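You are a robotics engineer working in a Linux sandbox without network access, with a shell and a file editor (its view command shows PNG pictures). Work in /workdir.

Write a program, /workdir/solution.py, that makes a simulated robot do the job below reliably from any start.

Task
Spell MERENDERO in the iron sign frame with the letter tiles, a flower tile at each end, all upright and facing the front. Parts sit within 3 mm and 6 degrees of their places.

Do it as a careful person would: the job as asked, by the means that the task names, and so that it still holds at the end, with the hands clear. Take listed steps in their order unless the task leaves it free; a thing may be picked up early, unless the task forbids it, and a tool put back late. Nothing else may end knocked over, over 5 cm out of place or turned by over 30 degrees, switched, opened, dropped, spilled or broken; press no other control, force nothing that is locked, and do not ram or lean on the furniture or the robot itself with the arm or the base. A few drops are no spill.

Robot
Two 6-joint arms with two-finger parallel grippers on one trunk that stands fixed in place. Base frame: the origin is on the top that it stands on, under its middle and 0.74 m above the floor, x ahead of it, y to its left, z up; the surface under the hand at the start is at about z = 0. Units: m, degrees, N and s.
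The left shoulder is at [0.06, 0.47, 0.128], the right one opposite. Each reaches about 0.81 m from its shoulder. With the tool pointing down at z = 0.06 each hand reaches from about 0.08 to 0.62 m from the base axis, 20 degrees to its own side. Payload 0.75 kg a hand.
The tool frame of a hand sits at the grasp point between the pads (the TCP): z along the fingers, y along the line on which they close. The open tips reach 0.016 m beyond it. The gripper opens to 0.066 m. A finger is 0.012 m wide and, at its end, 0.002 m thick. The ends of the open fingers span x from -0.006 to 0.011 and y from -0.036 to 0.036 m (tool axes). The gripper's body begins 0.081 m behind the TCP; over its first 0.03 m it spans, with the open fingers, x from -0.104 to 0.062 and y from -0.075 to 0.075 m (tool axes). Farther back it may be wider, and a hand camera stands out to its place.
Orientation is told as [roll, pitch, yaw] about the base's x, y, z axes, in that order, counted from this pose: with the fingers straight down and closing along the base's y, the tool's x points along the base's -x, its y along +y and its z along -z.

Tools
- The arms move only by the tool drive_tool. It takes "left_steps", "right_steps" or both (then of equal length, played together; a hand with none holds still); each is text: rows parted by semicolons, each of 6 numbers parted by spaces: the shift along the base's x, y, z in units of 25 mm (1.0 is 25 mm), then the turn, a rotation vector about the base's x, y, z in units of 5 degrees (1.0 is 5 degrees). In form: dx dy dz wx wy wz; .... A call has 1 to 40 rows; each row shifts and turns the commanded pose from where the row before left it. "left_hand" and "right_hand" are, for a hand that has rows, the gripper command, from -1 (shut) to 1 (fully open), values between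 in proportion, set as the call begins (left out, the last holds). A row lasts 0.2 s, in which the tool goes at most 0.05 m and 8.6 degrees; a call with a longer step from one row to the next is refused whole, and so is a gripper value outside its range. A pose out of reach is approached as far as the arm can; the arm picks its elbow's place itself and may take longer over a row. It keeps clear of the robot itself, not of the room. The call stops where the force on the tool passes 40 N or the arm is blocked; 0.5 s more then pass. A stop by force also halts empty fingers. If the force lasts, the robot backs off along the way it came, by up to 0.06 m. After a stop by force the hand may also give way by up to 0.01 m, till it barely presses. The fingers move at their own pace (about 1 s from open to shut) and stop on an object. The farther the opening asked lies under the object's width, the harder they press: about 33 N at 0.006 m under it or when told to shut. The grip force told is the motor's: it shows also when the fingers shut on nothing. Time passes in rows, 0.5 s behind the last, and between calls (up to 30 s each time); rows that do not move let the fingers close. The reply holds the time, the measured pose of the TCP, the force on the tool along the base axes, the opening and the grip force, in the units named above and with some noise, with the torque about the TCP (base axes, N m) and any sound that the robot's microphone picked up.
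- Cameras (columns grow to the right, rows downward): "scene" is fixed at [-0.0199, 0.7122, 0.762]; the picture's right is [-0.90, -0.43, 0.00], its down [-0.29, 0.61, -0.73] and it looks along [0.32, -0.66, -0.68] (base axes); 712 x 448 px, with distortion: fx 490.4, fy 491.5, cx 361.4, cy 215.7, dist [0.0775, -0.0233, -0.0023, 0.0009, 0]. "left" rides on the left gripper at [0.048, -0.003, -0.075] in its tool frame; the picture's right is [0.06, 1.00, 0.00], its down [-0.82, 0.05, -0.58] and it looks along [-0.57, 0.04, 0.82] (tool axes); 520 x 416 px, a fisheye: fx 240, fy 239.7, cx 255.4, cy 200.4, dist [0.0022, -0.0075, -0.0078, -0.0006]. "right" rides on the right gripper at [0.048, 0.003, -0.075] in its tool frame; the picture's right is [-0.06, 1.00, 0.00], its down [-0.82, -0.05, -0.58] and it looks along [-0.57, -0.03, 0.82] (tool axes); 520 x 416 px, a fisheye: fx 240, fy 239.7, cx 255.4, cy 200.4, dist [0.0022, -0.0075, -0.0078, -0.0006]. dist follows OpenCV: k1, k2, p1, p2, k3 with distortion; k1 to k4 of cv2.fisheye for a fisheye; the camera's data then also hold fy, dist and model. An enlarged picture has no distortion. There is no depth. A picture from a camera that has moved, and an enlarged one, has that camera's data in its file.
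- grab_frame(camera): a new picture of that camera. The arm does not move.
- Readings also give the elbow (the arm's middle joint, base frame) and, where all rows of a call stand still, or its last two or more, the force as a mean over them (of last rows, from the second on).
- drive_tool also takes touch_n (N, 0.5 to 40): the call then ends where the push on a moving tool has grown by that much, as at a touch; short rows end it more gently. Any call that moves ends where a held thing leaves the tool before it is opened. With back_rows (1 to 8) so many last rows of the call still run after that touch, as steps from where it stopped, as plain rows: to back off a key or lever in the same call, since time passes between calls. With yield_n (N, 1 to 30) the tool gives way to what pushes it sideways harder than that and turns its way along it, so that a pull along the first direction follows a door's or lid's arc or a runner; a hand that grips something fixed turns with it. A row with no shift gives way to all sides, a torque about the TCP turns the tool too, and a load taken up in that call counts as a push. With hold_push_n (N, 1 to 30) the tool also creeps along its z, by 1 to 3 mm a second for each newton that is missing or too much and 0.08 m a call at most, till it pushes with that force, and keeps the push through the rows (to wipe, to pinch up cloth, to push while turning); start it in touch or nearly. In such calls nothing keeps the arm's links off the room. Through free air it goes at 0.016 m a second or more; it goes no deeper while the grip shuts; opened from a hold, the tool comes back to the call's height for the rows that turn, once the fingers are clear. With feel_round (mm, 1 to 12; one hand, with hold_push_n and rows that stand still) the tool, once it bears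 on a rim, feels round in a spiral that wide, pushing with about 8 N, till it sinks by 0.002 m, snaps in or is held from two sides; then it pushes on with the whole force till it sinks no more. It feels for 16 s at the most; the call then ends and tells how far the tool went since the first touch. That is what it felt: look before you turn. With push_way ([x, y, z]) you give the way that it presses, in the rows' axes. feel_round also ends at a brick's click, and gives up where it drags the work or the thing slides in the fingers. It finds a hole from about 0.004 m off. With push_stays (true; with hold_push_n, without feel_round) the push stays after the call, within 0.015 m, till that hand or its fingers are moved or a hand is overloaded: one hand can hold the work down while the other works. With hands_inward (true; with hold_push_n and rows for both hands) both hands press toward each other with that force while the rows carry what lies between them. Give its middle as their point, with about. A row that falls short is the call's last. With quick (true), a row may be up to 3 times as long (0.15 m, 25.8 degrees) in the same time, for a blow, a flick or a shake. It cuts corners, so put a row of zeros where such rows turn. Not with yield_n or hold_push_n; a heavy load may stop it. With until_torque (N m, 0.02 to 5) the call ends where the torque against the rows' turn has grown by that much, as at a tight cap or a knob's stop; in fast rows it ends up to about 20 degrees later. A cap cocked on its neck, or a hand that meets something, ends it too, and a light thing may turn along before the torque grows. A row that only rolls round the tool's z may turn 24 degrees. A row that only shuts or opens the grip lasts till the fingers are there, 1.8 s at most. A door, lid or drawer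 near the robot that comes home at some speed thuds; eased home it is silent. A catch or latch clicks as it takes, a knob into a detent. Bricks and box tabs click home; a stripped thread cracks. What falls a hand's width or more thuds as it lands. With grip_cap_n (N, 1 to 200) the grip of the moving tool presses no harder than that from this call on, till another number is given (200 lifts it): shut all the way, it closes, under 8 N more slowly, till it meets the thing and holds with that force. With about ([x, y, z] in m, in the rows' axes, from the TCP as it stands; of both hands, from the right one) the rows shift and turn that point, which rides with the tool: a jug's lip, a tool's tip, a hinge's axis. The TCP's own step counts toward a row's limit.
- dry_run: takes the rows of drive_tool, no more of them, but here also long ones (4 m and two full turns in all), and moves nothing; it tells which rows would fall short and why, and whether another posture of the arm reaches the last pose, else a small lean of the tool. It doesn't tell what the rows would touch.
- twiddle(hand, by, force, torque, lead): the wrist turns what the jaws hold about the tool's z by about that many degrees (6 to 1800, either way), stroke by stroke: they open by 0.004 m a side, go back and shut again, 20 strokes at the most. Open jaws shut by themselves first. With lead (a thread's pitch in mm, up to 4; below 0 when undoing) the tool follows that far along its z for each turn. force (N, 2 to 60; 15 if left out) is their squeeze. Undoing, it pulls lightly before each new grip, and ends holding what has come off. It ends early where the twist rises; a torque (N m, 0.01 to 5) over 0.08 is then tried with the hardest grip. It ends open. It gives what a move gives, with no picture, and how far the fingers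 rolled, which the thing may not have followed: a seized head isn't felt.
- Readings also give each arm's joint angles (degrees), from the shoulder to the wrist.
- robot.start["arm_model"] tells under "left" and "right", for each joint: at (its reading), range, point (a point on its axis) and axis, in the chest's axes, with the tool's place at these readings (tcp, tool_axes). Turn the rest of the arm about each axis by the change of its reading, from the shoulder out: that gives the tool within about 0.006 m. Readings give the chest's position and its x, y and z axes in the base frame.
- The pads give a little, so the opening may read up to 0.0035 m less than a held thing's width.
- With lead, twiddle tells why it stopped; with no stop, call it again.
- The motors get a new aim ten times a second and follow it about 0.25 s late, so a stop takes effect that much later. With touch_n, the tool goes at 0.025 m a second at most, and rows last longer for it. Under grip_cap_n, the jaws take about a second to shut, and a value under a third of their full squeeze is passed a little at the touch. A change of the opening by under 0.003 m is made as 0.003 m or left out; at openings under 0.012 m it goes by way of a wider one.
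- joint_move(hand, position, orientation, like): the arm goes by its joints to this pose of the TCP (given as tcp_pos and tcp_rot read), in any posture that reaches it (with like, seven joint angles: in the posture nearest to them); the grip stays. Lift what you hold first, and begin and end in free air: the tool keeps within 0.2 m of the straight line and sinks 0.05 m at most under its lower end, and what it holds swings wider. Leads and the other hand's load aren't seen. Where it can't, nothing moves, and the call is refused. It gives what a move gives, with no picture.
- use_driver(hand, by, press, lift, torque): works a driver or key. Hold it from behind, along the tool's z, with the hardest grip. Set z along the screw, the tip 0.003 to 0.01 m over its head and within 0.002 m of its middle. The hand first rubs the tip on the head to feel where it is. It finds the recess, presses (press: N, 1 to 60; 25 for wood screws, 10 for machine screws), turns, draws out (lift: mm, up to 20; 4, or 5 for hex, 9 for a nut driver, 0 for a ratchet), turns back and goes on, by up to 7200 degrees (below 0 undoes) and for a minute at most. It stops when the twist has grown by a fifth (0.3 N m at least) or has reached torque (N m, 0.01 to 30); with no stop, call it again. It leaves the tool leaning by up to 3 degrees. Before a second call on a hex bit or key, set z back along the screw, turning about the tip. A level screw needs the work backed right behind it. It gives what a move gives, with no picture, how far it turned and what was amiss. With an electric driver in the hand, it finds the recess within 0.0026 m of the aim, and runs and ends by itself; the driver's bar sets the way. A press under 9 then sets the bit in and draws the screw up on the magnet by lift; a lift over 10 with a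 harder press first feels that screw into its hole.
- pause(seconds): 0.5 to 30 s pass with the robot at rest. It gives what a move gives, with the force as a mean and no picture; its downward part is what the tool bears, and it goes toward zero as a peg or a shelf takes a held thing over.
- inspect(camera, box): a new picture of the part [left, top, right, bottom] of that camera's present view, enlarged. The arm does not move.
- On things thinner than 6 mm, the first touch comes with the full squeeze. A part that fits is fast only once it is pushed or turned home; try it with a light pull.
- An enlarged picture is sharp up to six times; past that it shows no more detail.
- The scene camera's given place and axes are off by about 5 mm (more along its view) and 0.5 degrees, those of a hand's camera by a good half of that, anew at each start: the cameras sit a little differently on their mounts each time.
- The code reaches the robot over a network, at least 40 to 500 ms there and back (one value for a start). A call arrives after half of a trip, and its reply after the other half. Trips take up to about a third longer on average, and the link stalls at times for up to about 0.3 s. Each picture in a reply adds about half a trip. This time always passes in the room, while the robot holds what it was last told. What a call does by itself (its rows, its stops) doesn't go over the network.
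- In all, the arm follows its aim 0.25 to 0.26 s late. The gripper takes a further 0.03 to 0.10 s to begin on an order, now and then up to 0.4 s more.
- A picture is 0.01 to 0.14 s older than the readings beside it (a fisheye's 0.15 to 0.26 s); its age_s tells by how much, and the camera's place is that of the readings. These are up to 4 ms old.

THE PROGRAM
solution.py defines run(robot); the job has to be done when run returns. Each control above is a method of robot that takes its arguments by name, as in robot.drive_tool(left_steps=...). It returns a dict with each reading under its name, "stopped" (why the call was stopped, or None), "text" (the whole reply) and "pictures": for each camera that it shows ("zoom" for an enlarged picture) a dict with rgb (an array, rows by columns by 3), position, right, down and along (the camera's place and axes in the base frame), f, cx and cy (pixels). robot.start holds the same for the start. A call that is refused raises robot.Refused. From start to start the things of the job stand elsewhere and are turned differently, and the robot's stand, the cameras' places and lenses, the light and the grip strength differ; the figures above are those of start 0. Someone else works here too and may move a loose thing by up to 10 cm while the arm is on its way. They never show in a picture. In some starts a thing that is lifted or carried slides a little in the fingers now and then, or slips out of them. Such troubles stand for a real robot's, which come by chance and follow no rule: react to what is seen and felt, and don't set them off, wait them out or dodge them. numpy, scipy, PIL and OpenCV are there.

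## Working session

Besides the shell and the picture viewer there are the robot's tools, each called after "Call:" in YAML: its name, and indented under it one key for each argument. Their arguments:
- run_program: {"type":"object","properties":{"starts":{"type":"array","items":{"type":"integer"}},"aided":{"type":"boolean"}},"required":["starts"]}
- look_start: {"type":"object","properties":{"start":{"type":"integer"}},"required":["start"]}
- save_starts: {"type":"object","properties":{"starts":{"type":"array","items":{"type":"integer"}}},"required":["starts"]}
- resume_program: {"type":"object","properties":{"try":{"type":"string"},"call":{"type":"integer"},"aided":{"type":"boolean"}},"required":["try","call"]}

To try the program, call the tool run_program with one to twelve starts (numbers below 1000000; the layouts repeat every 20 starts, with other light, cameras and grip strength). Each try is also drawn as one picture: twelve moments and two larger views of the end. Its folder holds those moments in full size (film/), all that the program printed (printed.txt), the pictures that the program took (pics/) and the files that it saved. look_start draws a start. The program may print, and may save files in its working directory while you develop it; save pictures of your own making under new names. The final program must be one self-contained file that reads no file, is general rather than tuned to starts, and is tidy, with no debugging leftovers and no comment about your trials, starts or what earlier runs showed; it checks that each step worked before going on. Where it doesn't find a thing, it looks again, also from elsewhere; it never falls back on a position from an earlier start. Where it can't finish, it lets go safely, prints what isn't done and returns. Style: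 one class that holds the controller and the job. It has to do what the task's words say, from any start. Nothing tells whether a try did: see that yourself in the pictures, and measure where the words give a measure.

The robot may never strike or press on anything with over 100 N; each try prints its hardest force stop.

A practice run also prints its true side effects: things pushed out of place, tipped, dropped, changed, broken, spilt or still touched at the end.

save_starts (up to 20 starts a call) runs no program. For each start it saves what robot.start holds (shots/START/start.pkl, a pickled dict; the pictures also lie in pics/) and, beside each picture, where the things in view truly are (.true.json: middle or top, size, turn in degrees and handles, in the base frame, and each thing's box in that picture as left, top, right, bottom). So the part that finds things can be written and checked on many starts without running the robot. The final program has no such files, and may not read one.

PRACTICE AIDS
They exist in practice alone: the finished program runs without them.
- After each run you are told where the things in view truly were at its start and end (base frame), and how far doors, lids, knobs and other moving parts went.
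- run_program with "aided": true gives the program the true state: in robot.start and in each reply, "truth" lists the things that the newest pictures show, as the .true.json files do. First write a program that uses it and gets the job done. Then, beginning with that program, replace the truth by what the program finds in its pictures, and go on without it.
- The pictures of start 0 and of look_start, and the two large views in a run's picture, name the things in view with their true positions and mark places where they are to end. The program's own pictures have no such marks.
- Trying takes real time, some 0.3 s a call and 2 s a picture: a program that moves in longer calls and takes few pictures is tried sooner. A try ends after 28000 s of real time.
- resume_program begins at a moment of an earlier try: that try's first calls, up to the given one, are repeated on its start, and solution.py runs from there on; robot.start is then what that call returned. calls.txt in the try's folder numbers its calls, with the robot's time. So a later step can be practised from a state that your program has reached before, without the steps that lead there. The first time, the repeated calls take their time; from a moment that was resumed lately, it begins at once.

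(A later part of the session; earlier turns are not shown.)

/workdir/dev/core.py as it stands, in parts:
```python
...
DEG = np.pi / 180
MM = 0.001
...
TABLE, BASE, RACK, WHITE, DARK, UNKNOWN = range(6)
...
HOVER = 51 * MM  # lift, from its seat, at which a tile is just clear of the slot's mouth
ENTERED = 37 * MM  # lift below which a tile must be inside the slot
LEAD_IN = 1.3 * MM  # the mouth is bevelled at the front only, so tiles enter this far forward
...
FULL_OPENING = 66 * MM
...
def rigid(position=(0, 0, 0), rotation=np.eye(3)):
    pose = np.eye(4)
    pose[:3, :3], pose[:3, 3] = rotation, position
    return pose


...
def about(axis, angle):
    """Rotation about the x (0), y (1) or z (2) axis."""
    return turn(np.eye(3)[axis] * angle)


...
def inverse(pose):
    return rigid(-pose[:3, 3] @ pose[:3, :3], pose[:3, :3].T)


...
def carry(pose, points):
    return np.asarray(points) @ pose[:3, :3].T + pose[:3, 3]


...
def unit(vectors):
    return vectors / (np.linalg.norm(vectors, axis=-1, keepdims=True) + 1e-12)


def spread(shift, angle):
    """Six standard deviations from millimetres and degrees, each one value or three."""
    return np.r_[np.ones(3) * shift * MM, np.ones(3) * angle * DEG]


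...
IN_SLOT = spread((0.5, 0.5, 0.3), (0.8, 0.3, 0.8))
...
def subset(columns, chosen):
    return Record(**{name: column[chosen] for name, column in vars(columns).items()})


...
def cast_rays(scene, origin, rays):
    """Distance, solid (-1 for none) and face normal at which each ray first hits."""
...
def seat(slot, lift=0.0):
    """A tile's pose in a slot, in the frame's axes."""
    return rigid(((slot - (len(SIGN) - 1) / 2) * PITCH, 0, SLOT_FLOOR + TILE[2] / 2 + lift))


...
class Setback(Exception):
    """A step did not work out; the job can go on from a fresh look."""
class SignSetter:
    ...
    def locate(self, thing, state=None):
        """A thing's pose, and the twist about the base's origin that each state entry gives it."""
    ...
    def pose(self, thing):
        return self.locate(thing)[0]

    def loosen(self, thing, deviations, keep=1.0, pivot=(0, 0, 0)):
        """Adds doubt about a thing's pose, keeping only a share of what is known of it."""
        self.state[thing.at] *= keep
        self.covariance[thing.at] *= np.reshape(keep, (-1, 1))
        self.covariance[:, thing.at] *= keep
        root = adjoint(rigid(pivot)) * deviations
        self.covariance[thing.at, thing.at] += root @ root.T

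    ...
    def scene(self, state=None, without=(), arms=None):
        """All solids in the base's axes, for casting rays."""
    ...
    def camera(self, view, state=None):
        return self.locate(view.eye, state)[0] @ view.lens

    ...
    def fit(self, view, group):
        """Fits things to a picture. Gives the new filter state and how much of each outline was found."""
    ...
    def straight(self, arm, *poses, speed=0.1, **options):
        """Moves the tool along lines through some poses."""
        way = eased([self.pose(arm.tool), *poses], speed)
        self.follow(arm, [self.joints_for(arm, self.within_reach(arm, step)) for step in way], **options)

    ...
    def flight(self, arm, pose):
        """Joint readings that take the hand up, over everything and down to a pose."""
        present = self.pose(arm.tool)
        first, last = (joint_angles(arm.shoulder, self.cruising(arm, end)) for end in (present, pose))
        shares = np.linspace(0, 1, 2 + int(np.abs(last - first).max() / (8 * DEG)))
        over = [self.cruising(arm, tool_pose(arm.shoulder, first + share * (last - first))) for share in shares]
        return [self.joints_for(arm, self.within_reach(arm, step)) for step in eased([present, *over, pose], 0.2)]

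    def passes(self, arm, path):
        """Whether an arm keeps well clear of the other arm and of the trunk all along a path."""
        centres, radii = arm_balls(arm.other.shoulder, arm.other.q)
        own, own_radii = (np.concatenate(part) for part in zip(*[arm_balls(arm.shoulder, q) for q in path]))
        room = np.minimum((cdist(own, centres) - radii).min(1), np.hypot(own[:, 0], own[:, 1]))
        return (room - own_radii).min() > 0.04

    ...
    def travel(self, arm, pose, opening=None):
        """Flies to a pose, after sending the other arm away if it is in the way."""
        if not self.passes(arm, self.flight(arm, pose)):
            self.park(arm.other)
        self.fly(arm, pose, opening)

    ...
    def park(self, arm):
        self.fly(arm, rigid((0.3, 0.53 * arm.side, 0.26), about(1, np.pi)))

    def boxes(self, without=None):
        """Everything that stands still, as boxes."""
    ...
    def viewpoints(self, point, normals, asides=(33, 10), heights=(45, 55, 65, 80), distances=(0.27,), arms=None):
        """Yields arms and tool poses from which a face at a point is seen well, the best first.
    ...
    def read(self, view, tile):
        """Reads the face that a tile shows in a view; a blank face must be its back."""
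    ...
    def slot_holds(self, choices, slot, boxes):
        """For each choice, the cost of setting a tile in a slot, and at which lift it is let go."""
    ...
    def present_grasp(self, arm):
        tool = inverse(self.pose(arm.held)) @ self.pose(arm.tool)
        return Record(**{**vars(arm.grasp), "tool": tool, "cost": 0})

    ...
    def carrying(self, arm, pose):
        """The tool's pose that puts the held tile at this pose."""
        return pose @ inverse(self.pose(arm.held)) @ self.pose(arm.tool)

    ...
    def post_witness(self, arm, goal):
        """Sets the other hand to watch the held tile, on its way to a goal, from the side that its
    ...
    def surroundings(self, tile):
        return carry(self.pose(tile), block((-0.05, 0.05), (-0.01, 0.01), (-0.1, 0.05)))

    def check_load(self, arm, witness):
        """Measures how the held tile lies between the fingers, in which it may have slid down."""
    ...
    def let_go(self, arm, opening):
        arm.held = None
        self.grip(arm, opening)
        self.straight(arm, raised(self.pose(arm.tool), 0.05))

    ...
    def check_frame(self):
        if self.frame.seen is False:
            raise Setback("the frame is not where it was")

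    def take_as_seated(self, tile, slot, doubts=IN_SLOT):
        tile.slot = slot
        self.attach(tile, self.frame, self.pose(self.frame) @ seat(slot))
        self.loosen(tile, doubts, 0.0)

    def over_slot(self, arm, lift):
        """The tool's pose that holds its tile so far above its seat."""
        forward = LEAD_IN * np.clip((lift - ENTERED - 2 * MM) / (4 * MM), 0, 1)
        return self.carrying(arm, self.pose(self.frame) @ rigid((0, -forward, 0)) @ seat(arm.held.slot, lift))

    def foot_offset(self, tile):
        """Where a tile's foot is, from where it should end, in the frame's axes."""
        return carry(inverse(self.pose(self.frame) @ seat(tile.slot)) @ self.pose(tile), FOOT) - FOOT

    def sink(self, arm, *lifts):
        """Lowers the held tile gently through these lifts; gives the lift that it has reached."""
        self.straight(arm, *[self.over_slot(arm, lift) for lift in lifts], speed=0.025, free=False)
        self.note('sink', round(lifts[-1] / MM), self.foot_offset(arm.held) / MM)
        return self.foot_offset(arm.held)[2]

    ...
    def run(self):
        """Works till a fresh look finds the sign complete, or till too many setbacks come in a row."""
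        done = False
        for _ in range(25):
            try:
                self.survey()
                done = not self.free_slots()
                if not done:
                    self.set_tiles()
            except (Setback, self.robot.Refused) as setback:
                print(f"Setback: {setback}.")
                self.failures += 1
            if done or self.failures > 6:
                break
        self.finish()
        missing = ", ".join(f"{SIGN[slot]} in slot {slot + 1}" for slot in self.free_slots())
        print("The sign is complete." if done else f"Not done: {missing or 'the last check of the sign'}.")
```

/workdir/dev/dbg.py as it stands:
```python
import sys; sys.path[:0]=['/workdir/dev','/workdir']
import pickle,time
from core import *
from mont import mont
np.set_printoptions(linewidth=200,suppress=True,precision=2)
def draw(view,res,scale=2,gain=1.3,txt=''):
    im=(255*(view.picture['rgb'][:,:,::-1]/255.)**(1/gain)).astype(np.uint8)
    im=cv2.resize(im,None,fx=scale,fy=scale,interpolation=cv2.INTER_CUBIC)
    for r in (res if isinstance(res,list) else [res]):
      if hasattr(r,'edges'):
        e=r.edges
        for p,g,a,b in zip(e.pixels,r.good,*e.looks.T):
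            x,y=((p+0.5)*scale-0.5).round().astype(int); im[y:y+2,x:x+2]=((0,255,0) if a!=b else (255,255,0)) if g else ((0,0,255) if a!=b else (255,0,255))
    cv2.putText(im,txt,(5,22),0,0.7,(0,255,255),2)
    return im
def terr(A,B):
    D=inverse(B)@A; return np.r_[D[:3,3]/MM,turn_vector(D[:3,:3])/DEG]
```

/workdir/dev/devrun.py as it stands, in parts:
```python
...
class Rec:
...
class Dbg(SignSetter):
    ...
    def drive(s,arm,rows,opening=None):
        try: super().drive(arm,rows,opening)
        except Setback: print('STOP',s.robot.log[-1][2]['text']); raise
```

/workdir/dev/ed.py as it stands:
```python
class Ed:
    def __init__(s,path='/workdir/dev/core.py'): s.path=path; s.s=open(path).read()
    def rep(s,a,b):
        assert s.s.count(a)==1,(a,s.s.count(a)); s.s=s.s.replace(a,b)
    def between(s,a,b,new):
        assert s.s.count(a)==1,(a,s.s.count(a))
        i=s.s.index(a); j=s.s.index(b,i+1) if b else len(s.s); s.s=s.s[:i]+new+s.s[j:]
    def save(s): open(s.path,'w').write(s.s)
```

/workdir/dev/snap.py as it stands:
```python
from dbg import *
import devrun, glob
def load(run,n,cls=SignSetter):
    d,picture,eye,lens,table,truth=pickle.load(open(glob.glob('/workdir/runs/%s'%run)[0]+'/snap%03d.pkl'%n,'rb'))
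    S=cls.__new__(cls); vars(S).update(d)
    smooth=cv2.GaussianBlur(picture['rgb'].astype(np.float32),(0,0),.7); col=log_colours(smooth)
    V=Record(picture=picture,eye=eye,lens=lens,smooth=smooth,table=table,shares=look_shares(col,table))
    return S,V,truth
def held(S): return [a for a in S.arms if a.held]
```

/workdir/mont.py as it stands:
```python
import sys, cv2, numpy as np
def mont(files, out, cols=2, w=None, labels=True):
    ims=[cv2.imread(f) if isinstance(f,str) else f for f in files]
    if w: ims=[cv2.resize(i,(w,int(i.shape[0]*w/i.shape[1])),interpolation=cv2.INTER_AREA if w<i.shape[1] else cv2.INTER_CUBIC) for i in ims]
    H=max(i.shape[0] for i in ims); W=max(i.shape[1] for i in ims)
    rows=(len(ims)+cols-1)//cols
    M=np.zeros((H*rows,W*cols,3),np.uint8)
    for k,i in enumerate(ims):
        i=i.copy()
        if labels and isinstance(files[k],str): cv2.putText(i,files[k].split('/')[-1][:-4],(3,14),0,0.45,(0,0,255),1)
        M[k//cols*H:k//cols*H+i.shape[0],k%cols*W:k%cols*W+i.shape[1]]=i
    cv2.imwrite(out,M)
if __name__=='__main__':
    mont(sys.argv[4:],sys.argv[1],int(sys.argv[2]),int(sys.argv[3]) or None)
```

View /workdir/pics/a.png

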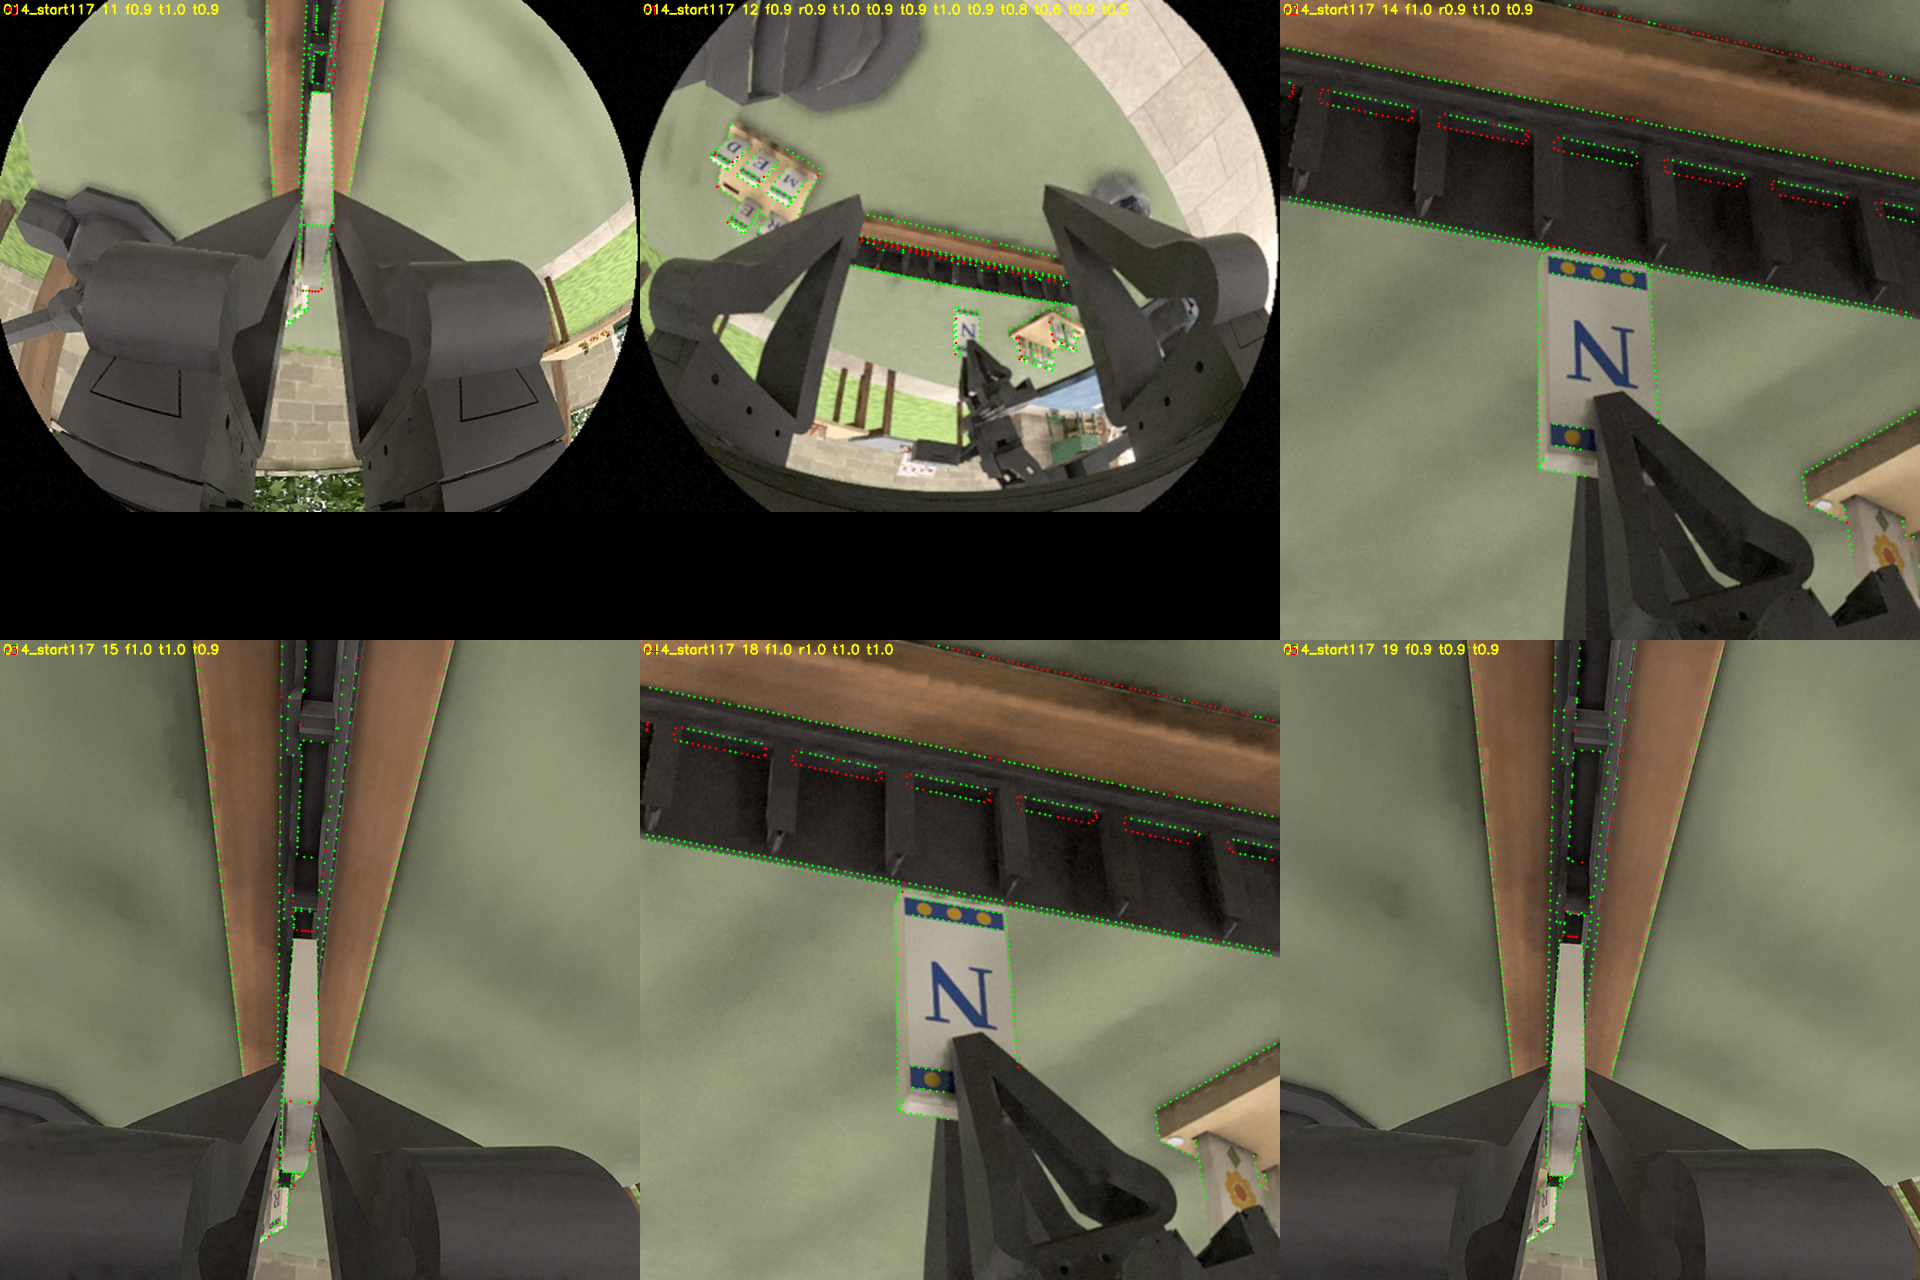

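```bash
cd /workdir/dev && python3 - <<'EOF'
from ed import Ed
e=Ed()
e.rep('''        edges = subset(edges, (edges.strong | banded | lone | known & ~edges.printed & (shaded | edges.narrow))''','''        ribs = edges.repeated & (np.abs(edges.directions[:, 2]) > 0.9) & (edges.scales0 > RIB[0]) & RIB[1]
        edges = subset(edges, (edges.strong | banded | lone | known & ~edges.printed & (shaded | ribs | edges.narrow))''')
e.rep('''        hits = [cast_rays(scene, origin, unit(edges.rays + edges.sides''','''        edges.scales0 = view.picture["f"] / edges.distances * MM
        hits = [cast_rays(scene, origin, unit(edges.rays + edges.sides''')
e.rep('''CELL = 5 * MM''','''RIB = [1.2, True]
CELL = 5 * MM''')
e.save()
EOF
cat > t30.py <<'EOF'
from snap import *
import os,re,collections,core
st=collections.defaultdict(list); rng=np.random.default_rng(0)
for run in sorted(os.listdir('/workdir/runs')):
    if run[:3] not in ('014',): continue
    ns=[int(m.group(1))-1 for m in re.finditer(r'c\d+/(\d+) hover',open('/workdir/runs/%s/notes.txt'%run).read())][:12:3]
    for n in ns:
        S,V,T=load(run,n); t=held(S)[0].held
        S.loosen(S.frame,spread((2.5,0,0),0)); S.frame.base=S.frame.base@rigid((rng.choice([-2,2])*MM,0,0))
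        front=carry(inverse(S.pose(S.frame)),S.camera(V)[:3,3])[1]<0
        row=[]
        for v in (False,True):
            core.RIB[1]=v
            r=S.fit(V,[S.frame,t])
            p=S.locate(t,r.state)[0]; tt=min([x for x in T if 'tile' in x['name']],key=lambda x:np.linalg.norm(x['centre']-p[:3,3]))
            f=[x for x in T if 'frame' in x['name']][0]; F=rigid(list(f['centre'][:2])+[0],about(2,f['yaw']*DEG))
            rel=(carry(inverse(F),tt['centre'])-(inverse(S.locate(S.frame,r.state)[0])@p)[:3,3])/MM
            row.append(rel[0]); row.append(np.sqrt(r.covariance[S.frame.at,S.frame.at][0,0])/MM)
        st[front].append(row)
        if front: print(run,n,np.round(row,2))
for k,v in st.items():
    v=np.array(v); print('front' if k else 'back',len(v),np.sqrt((v**2).mean(0)).round(2))
EOF
python3 t30.py
```

```text
014_start100 14 [0.06 0.91 0.01 0.9 ]
014_start100 80 [-0.96  0.58 -0.96  0.58]
014_start101 35 [0.14 0.66 0.28 0.65]
014_start101 83 [0.48 0.55 0.51 0.55]
014_start103 14 [-0.07  1.02 -0.31  1.  ]
014_start103 38 [-0.66  0.85 -0.64  0.85]
014_start103 74 [0.32 0.57 0.28 0.57]
014_start103 116 [0.48 0.48 0.48 0.47]
014_start105 38 [1.53 0.6  1.51 0.6 ]
014_start107 14 [-0.26  0.92 -0.25  0.91]
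014_start107 32 [-0.37  0.67 -0.41  0.67]
014_start107 56 [1.36 0.58 1.38 0.58]
014_start113 14 [0.5  0.89 0.48 0.89]
014_start113 38 [0.3  0.66 0.3  0.65]
014_start113 62 [1.56 0.58 1.56 0.58]
014_start113 92 [0.06 0.54 0.08 0.54]
014_start116 20 [0.04 0.78 0.2  0.78]
014_start116 44 [0.45 0.59 0.46 0.59]
014_start116 62 [-0.7   0.58 -0.68  0.57]
014_start116 92 [-0.26  0.52 -0.26  0.52]
014_start117 14 [0.   0.86 0.   0.86]
014_start117 20 [0.14 0.85 0.16 0.85]
014_start117 44 [-0.3   0.67 -0.25  0.67]
014_start118 62 [1.28 0.56 1.15 0.56]
front 24 [0.7  0.7  0.69 0.7 ]
back 23 [0.49 0.65 0.48 0.65]
```

```bash
cd /workdir/dev && cp core_bak5.py core.py && cat > e10.py <<'EOF'
from ed import Ed
e=Ed()
e.rep('''        for normal, swing, height in product(normals, (0, -20, 20, -40, 40, -60, 60, -100, 100, -140, 140, 180), heights):
''','''        swings = [0, 180] + [sign * swing for swing in (20, 40, 58, 72, 100, 140) for sign in (1, -1)]
        for normal, swing, height in product(normals, swings, heights):
''')
e.save()
EOF
python3 e10.py; cat > t31.py <<'EOF'
from snap import *
class T(SignSetter):
    def fly(s,*a): s.flew=a
    def look(s,*a): pass
    def note(s,*w): print('   ',*w)
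for run,n in (('014_start114',95),('014_start101',15),('014_start107',91),('014_start107',104)):
    S,V,TR=load(run,n,T); arm=held(S)[0]; t=arm.held; t0=time.time()
    print(run,n,arm.name,t.slot,S.pose(t)[:3,3].round(2))
    S.post_witness(arm,S.pose(S.frame)@seat(t.slot,HOVER)); print(time.time()-t0)
    pose=S.pose(t); w=arm.other
    vp=list(S.viewpoints(pose[:3,3],[pose[:3,1],-pose[:3,1]],(33,50),(24,32,42),(0.3,0.42,0.55,0.7),[w])); print(len(vp))
    for _,v in vp[:6]:
        o=(v@w.eye.base)[:3,3]; print('     ',o.round(2),S.passes(w,S.flight(w,v)))
EOF
python3 t31.py
```

```text
014_start114 95 right 9 [ 0.16 -0.27  0.17]
    witness 0.55 [-0.87 -0.28  0.4 ]
0.11757516860961914
9
      [0.29 0.09 0.34] True
      [ 0.25 -0.02  0.29] False
      [0.29 0.09 0.34] True
      [0.03 0.21 0.39] True
      [0.03 0.21 0.39] True
      [0.34 0.2  0.39] True
014_start101 15 left 0 [0.61 0.12 0.17]
    no witness
0.09391403198242188
23
      [ 0.49 -0.25  0.34] True
      [ 0.45 -0.36  0.39] True
      [ 0.45 -0.36  0.39] True
      [ 0.38 -0.19  0.34] True
      [ 0.38 -0.19  0.34] True
      [ 0.45 -0.1   0.29] False
014_start107 91 right 9 [ 0.31 -0.23  0.16]
    witness 0.42 [-0.8  -0.27  0.53]
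0.16663074493408203
21
      [ 0.13 -0.03  0.28] False
      [0.18 0.01 0.28] False
      [0.18 0.01 0.28] False
      [0.35 0.04 0.28] False
      [0.13 0.1  0.33] True
      [0.13 0.1  0.33] True
014_start107 104 right 10 [ 0.32 -0.27  0.16]
    witness 0.42 [-0.87 -0.29  0.41]
0.12497425079345703
15
      [ 0.19 -0.03  0.28] False
      [0.14 0.06 0.33] True
      [0.14 0.06 0.33] True
      [0.37 0.11 0.33] True
      [0.08 0.17 0.39] True
      [0.08 0.17 0.39] True
```

```bash
cd /workdir/dev && cat > e11.py <<'EOF'
from ed import Ed
e=Ed()
e.between('''        scene, options = self.scene(without=[arm.held], arms=[arm]), []''','''    def surroundings''','''        scene = self.scene(without=[arm.held], arms=[arm])

        def clearness(camera):
            rays = points - camera[:3, 3]
            depths, bodies, _ = cast_rays(scene, camera[:3, 3], unit(rays))
            in_view = (depths > np.linalg.norm(rays, axis=1) - 0.05).mean()
            return 4 * in_view + np.isin(scene.looks[bodies], (TABLE, BASE, DARK)).mean()

        found = self.viewpoints(points.mean(0), [side, -0.75 * side], (33, 50), (24, 32, 42), (0.3, 0.42, 0.55, 0.7), [witness])
        options = [(clearness(viewpoint @ witness.eye.base) - 0.012 * rank + 0.2 * self.failures * self.random.random(), viewpoint)
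                   for rank, (_, viewpoint) in enumerate(islice(found, 60))]
        for merit, viewpoint in sorted(options, key=lambda entry: -entry[0]):
            if merit > clearness(self.pose(self.scene_eye)) - 1.5 and self.passes(witness, self.flight(witness, viewpoint)):
                origin = (viewpoint @ witness.eye.base)[:3, 3]
                self.note('witness', np.linalg.norm(origin - points.mean(0)).round(2), unit(origin - points.mean(0)) @ pose[:3, :3], round(merit, 2))
                self.fly(witness, viewpoint, FULL_OPENING)
                self.look(witness)
                return witness
        self.note('no witness')
        self.park(witness)
        return None

''')
e.rep('''        if not tile.seen:
            raise Setback("the held tile was not seen")
''','''        if tile.seen is None:
            self.look(arm)
        if not tile.seen:
            raise Setback("the held tile was not seen")
''')
e.between('''    def over_slot(self, arm, lift):''','''    def foot_offset''','''    def over_slot(self, arm, lift, shift=(0, 0)):
        """The tool's pose that holds its tile so far above its seat, and shifted along and across the frame."""
        forward = LEAD_IN * np.clip((lift - ENTERED - 2 * MM) / (4 * MM), 0, 1)
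        return self.carrying(arm, self.pose(self.frame) @ rigid((shift[0], shift[1] - forward, 0)) @ seat(arm.held.slot, lift))

''')
e.between('''    def sink(self, arm, *lifts):''','''    def note(self''','''    def sink(self, arm, lifts, shift=(0, 0)):
        """Lowers the held tile gently through these lifts; gives the lift that it has reached."""
        self.straight(arm, *[self.over_slot(arm, lift, shift) for lift in lifts], speed=0.025, free=False)
        self.note('sink', round(lifts[-1] / MM), self.foot_offset(arm.held) / MM)
        return self.foot_offset(arm.held)[2]

    def enter_slot(self, arm, witness, shift):
        """One try at bringing the held tile's foot into the slot's mouth; tells if it seems to be in."""
        tile = arm.held
        above = max(self.foot_offset(tile)[2] - 0.02, HOVER + 8 * MM)
        self.straight(arm, self.over_slot(arm, above, shift), self.over_slot(arm, HOVER, shift))
        self.loosen(self.frame, spread((2, 0.5, 0), 0))
        self.check_load(arm, witness)
        self.look(arm, self.surroundings(tile))
        self.note('hover', self.foot_offset(tile) / MM, round(self.frame.match, 2))
        self.check_frame()
        for _ in range(2):
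            if np.linalg.norm(self.foot_offset(tile)[:2] + (0, LEAD_IN) - shift) > 2.5 * MM:
                self.straight(arm, self.over_slot(arm, HOVER, shift))
                self.note('again', self.foot_offset(tile) / MM)
        lift = self.sink(arm, [HOVER - 3 * MM, ENTERED + 6 * MM, ENTERED + 2 * MM, ENTERED - 3 * MM], shift)
        if ENTERED - MM < lift < ENTERED + 4 * MM:  # caught on the bevel: ease it toward the back plate
            lift = self.sink(arm, [ENTERED - 5 * MM], shift + (0, 1.5 * MM))
        return lift < ENTERED

    def slide_home(self, arm, release):
        """Lowers a tile in its slot, to the lift at which to let it go; tells if it is surely inside."""
        lift, before = self.foot_offset(arm.held)[2], np.inf
        while release + 4 * MM < lift < before - 3 * MM:
            lift, before = self.sink(arm, [max(release, lift - (8 if lift > ENTERED - 2 * MM else 15) * MM)]), lift
        return lift < ENTERED - 6 * MM

    def insert(self, arm):
        """Sets the held tile in its slot, unless it has slid so far that it needs a new grasp."""
        tile = arm.held
        self.travel(arm, self.over_slot(arm, 0.1))
        self.loosen(self.frame, spread((1, 1, 0), (0, 0, 0.2)))
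        self.look(arm)
        self.note('frame', self.frame.seen, round(self.frame.match, 2), round(self.frame.ends, 2))
        self.check_frame()
        witness = self.post_witness(arm, self.pose(self.frame) @ seat(tile.slot, HOVER))
        self.note('frame', self.frame.seen, round(self.frame.match, 2), round(self.frame.ends, 2))
        self.check_frame()
        self.check_load(arm, witness)
        for shift in FEELING:
            (cost,), (release,) = self.slot_holds([(arm, self.present_grasp(arm))], tile.slot, self.boxes(without=tile))
            if cost == np.inf:
                return
            if self.enter_slot(arm, witness, shift) and self.slide_home(arm, release):
                break
        else:
            raise Setback("a tile does not enter its slot")
        self.take_as_seated(tile, tile.slot, IN_SLOT + spread((0, 0, 2), 0))
        self.let_go(arm, arm.grasp.width + AJAR)
        self.look(witness, self.surroundings(tile))
        if tile.seen is None:
            self.look(arm)
        self.note('seated', tile.seen, round(tile.match, 2), round(tile.ends, 2), self.foot_offset(tile) / MM)
        height = self.foot_offset(tile)[2]
        self.take_as_seated(tile, tile.slot)
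        if not tile.confirmed or height > 2.5 * MM:
            raise Setback("a tile was not seen to sit in its slot")
        self.failures = 0

''')
e.rep('''AJAR = 10''','''FEELING = np.array([(0, 0), (0, 0), (0, 1), (-2, 0), (2, 0), (0, -1), (-3.5, 0.5), (3.5, 0.5)]) * MM  # aims, try by try
AJAR = 10''')
e.save()
EOF
python3 e11.py; python3 t31.py | grep -v '^      '; cat dbg.py | head -40
```

```text
014_start114 95 right 9 [ 0.16 -0.27  0.17]
    witness 0.55 [-0.87 -0.28  0.4 ] 4.53
0.1037139892578125
9
014_start101 15 left 0 [0.61 0.12 0.17]
    witness 0.42 [0.59 0.7  0.4 ] 3.88
0.09484457969665527
23
014_start107 91 right 9 [ 0.31 -0.23  0.16]
    witness 0.42 [-0.8  -0.27  0.53] 4.85
0.1426563262939453
21
014_start107 104 right 10 [ 0.32 -0.27  0.16]
    witness 0.42 [-0.87 -0.29  0.41] 4.79
0.1054680347442627
15
import sys; sys.path[:0]=['/workdir/dev','/workdir']
import pickle,time
from core import *
from mont import mont
np.set_printoptions(linewidth=200,suppress=True,precision=2)
def draw(view,res,scale=2,gain=1.3,txt=''):
    im=(255*(view.picture['rgb'][:,:,::-1]/255.)**(1/gain)).astype(np.uint8)
    im=cv2.resize(im,None,fx=scale,fy=scale,interpolation=cv2.INTER_CUBIC)
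    for r in (res if isinstance(res,list) else [res]):
      if hasattr(r,'edges'):
        e=r.edges
        for p,g,a,b in zip(e.pixels,r.good,*e.looks.T):
            x,y=((p+0.5)*scale-0.5).round().astype(int); im[y:y+2,x:x+2]=((0,255,0) if a!=b else (255,255,0)) if g else ((0,0,255) if a!=b else (255,0,255))
    cv2.putText(im,txt,(5,22),0,0.7,(0,255,255),2)
    return im
def terr(A,B):
    D=inverse(B)@A; return np.r_[D[:3,3]/MM,turn_vector(D[:3,:3])/DEG]
```

```bash
cd /workdir/dev && cat >> devrun.py <<'EOF'
class Drop(Dbg):
    """drops some tiles on their way, to exercise the recovery"""
    every=3; first=1; limit=99
    def __init__(s,robot):
        super().__init__(robot); s.picks=0; s.rng=np.random.default_rng(int(abs(robot.start['left_tcp_pos'][0])*1e4)+SEED); s.due=False
    def pick(s,arm,tile,grasp):
        fresh=tile.parent is not None and tile.parent.kind=='rack'
        if fresh:
            s.picks+=1
            if s.picks>s.limit: raise SystemExit
        super().pick(arm,tile,grasp)
        s.due=fresh and (s.picks-s.first)%s.every==0
    def follow(s,arm,path,opening=None,free=True):
        if s.due and arm.held:
            s.due=False; k=int(s.rng.uniform(0,1)*len(path))+1
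            super().follow(arm,path[:k],opening,free)
            print('DROP',arm.held.letter,'at',s.pose(arm.held)[:3,3].round(3))
            s.robot.drive_tool(**{arm.name+'_steps':'0 0 0 0 0 0',arm.name+'_hand':0.3 if arm.width>.02 else -0.6})
            s.robot.drive_tool(**{arm.name+'_steps':'0 0 0 0 0 0',arm.name+'_hand':-1})
            s.drive(arm,[np.zeros(6)])
        super().follow(arm,path,opening,free)
    def white_spots(s,views):
        r=super().white_spots(views); print('spots',np.round(r,3).tolist())
        for k,v in enumerate(views): cv2.imwrite('ws%03d_%d.jpg'%(s.n,k),v.picture['rgb'][...,::-1])
        for t in s.robot.truth or []:
            if 'tile' in t['name'] and min([np.linalg.norm(s.pose(x)[:3,3]-t['centre']) for x in s.tiles])>.02: print('   TRUE stray',t['centre'],t['tilt'],t['yaw'])
        return r
SEED=0
EOF
cd .. && cat > solution.py <<'EOF'
import sys; sys.path.insert(0,'/workdir/dev')
from devrun import *
def run(robot):
    R=Rec(robot); S=Drop(R); S.every=1; S.limit=4; out=sys.stdout; sys.stdout=open('notes.txt','w',buffering=1)
    try: S.run()
    except SystemExit: pass
    except Exception as e: traceback.print_exc(file=sys.stdout); print(repr(e),file=out)
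    finally: R.save(); sys.stdout=out
    print(''.join(l for l in open('notes.txt') if l.startswith(('Setback','The sign','Not done','While'))))
EOF
```

```text
(no output)
```

Call:
run_program:
  starts: [120,122,125,128]
  aided: true

```text
start 120: the program ran to its end; ended at 653 s after 410 calls; force stops 0; side effects: none; picture: runs/015_start120/film.png
truly, at the start (base frame, m): iron sign frame middle [0.257, 0.035, 0.036], turned 81.0 degrees; flower tile middle [0.36, 0.375, 0.042], turned -90.0 degrees; letter tile middle [0.26, -0.263, 0.042], turned -90.0 degrees; letter tile middle [0.26, 0.323, 0.042], turned -90.0 degrees; letter tile middle [0.36, 0.427, 0.042], turned -90.0 degrees; letter tile middle [0.36, -0.315, 0.042], turned -90.0 degrees; letter tile middle [0.26, 0.427, 0.042], turned -90.0 degrees; letter tile middle [0.26, -0.367, 0.042], turned -90.0 degrees; letter tile middle [0.26, -0.315, 0.042], turned -90.0 degrees; letter tile middle [0.36, -0.263, 0.042], turned -90.0 degrees; letter tile middle [0.26, 0.375, 0.042], turned -90.0 degrees; flower tile middle [0.36, 0.323, 0.042], turned -90.0 degrees
truly, at the end (base frame, m): iron sign frame middle [0.257, 0.035, 0.036], turned 81.0 degrees; flower tile middle [0.36, 0.375, 0.042], turned -90.0 degrees; letter tile middle [0.26, -0.263, 0.042], turned -90.0 degrees; letter tile middle [0.26, 0.323, 0.042], turned -90.0 degrees; letter tile middle [0.36, 0.427, 0.042], turned -90.0 degrees; letter tile middle [0.27, 0.114, 0.066], turned 81.0 degrees; letter tile middle [0.26, 0.427, 0.042], turned -90.0 degrees; letter tile middle [0.263, 0.074, 0.066], turned 81.0 degrees; letter tile middle [0.238, -0.084, 0.066], turned 81.0 degrees; letter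 tile middle [0.36, -0.263, 0.042], turned -90.0 degrees; letter tile middle [0.26, 0.375, 0.042], turned -90.0 degrees; flower tile middle [0.225, -0.163, 0.066], turned -99.0 degrees
Setback: the left arm stopped: a tile slipped out of its fingers.
Setback: the right arm stopped: a tile slipped out of its fingers.
Setback: the right arm stopped: a tile slipped out of its fingers.
Setback: the right arm stopped: a tile slipped out of its fingers.

start 122: the program ran to its end; ended at 706 s after 468 calls; force stops 0; side effects: none; picture: runs/015_start122/film.png
truly, at the start (base frame, m): iron sign frame middle [0.188, 0.015, 0.036], turned -103.0 degrees; flower tile middle [0.31, 0.375, 0.042], turned -90.0 degrees; letter tile middle [0.21, -0.263, 0.042], turned -90.0 degrees; letter tile middle [0.21, 0.323, 0.042], turned -90.0 degrees; letter tile middle [0.31, 0.427, 0.042], turned -90.0 degrees; letter tile middle [0.31, -0.315, 0.042], turned -90.0 degrees; letter tile middle [0.21, 0.427, 0.042], turned -90.0 degrees; letter tile middle [0.21, -0.367, 0.042], turned -90.0 degrees; letter tile middle [0.21, -0.315, 0.042], turned -90.0 degrees; letter tile middle [0.31, -0.263, 0.042], turned -90.0 degrees; letter tile middle [0.21, 0.375, 0.042], turned -90.0 degrees; flower tile middle [0.31, 0.323, 0.042], turned -90.0 degrees
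truly, at the end (base frame, m): iron sign frame middle [0.188, 0.015, 0.036], turned -103.0 degrees; flower tile middle [0.146, -0.173, 0.096], turned -103.0 degrees; letter tile middle [0.241, -0.019, 0.004], turned -16.0 degrees; letter tile middle [0.21, 0.323, 0.042], turned -90.0 degrees; letter tile middle [0.31, 0.427, 0.042], turned -90.0 degrees; letter tile middle [0.338, -0.319, 0.018], turned -171.0 degrees; letter tile middle [0.21, 0.427, 0.042], turned -90.0 degrees; letter tile middle [0.21, -0.367, 0.042], turned -90.0 degrees; letter tile middle [0.21, -0.315, 0.042], turned -90.0 degrees; letter tile middle [0.31, -0.263, 0.042], turned -90.0 degrees; letter tile middle [0.343, -0.029, 0.004], turned 150.0 degrees; flower tile middle [0.346, 0.362, 0.004], turned -4.0 degrees
Setback: the right arm stopped: a tile slipped out of its fingers.
Setback: the left arm stopped: a tile slipped out of its fingers.
Setback: the frame was not found.
Setback: the frame was not found.
Setback: the left arm stopped: a tile slipped out of its fingers.
Setback: the right arm stopped: a tile slipped out of its fingers.
Setback: the held tile was not seen.
Not done: * in slot 1, M in slot 2, E in slot 3, R in slot 4, E in slot 5, N in slot 6, D in slot 7, E in slot 8, R in slot 9, O in slot 10, * in slot 11.

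start 125: the program ran to its end; ended at 733 s after 465 calls; force stops 0; side effects: none; picture: runs/015_start125/film.png
truly, at the start (base frame, m): iron sign frame middle [0.239, -0.027, 0.036], turned 58.0 degrees; flower tile middle [0.31, 0.325, 0.042], turned -90.0 degrees; letter tile middle [0.21, -0.313, 0.042], turned -90.0 degrees; letter tile middle [0.21, 0.273, 0.042], turned -90.0 degrees; letter tile middle [0.31, 0.377, 0.042], turned -90.0 degrees; letter tile middle [0.31, -0.365, 0.042], turned -90.0 degrees; letter tile middle [0.21, 0.377, 0.042], turned -90.0 degrees; letter tile middle [0.21, -0.417, 0.042], turned -90.0 degrees; letter tile middle [0.21, -0.365, 0.042], turned -90.0 degrees; letter tile middle [0.31, -0.313, 0.042], turned -90.0 degrees; letter tile middle [0.21, 0.325, 0.042], turned -90.0 degrees; flower tile middle [0.31, 0.273, 0.042], turned -90.0 degrees
truly, at the end (base frame, m): iron sign frame middle [0.239, -0.027, 0.036], turned 58.0 degrees; flower tile middle [0.31, 0.325, 0.042], turned -90.0 degrees; letter tile middle [0.21, -0.313, 0.042], turned -90.0 degrees; letter tile middle [0.282, 0.041, 0.066], turned 58.0 degrees; letter tile middle [0.356, 0.252, 0.004], turned 173.0 degrees; letter tile middle [0.31, -0.365, 0.042], turned -90.0 degrees; letter tile middle [0.239, -0.027, 0.066], turned 58.0 degrees; letter tile middle [0.26, 0.007, 0.066], turned 58.0 degrees; letter tile middle [0.21, -0.365, 0.042], turned -90.0 degrees; letter tile middle [0.31, -0.313, 0.042], turned -90.0 degrees; letter tile middle [0.179, 0.271, 0.012], turned 1.0 degrees; flower tile middle [0.132, -0.196, 0.066], turned 58.0 degrees
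Setback: the left arm stopped: a tile slipped out of its fingers.
Setback: the right arm stopped: a tile slipped out of its fingers.
Setback: the left arm stopped: a tile slipped out of its fingers.
Setback: the left arm stopped: a tile slipped out of its fingers.

start 128: the program ran to its end; ended at 893 s after 583 calls; force stops 0; side effects: none; picture: runs/015_start128/film.png
truly, at the start (base frame, m): iron sign frame middle [0.289, -0.077, 0.036], turned -83.0 degrees; flower tile middle [0.36, 0.275, 0.042], turned -90.0 degrees; letter tile middle [0.26, -0.363, 0.042], turned -90.0 degrees; letter tile middle [0.26, 0.223, 0.042], turned -90.0 degrees; letter tile middle [0.36, 0.327, 0.042], turned -90.0 degrees; letter tile middle [0.36, -0.415, 0.042], turned -90.0 degrees; letter tile middle [0.26, 0.327, 0.042], turned -90.0 degrees; letter tile middle [0.26, -0.467, 0.042], turned -90.0 degrees; letter tile middle [0.26, -0.415, 0.042], turned -90.0 degrees; letter tile middle [0.36, -0.363, 0.042], turned -90.0 degrees; letter tile middle [0.26, 0.275, 0.042], turned -90.0 degrees; flower tile middle [0.36, 0.223, 0.042], turned -90.0 degrees
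truly, at the end (base frame, m): iron sign frame middle [0.289, -0.077, 0.036], turned -83.0 degrees; flower tile middle [0.36, 0.275, 0.042], turned -90.0 degrees; letter tile middle [0.271, 0.082, 0.066], turned -83.0 degrees; letter tile middle [0.26, 0.223, 0.042], turned -90.0 degrees; letter tile middle [0.28, 0.003, 0.066], turned -83.0 degrees; letter tile middle [0.369, -0.244, 0.018], turned -172.0 degrees; letter tile middle [0.289, -0.077, 0.066], turned -84.0 degrees; letter tile middle [0.26, -0.467, 0.042], turned -90.0 degrees; letter tile middle [0.26, -0.415, 0.042], turned -90.0 degrees; letter tile middle [0.303, -0.196, 0.066], turned -83.0 degrees; letter tile middle [0.26, 0.275, 0.042], turned -90.0 degrees; flower tile middle [0.36, 0.223, 0.042], turned -90.0 degrees
Setback: the right arm stopped: a tile slipped out of its fingers.
Setback: the left arm stopped: a tile slipped out of its fingers.
Setback: the left arm stopped: a tile slipped out of its fingers.
Setback: the right arm stopped: a tile slipped out of its fingers.
```

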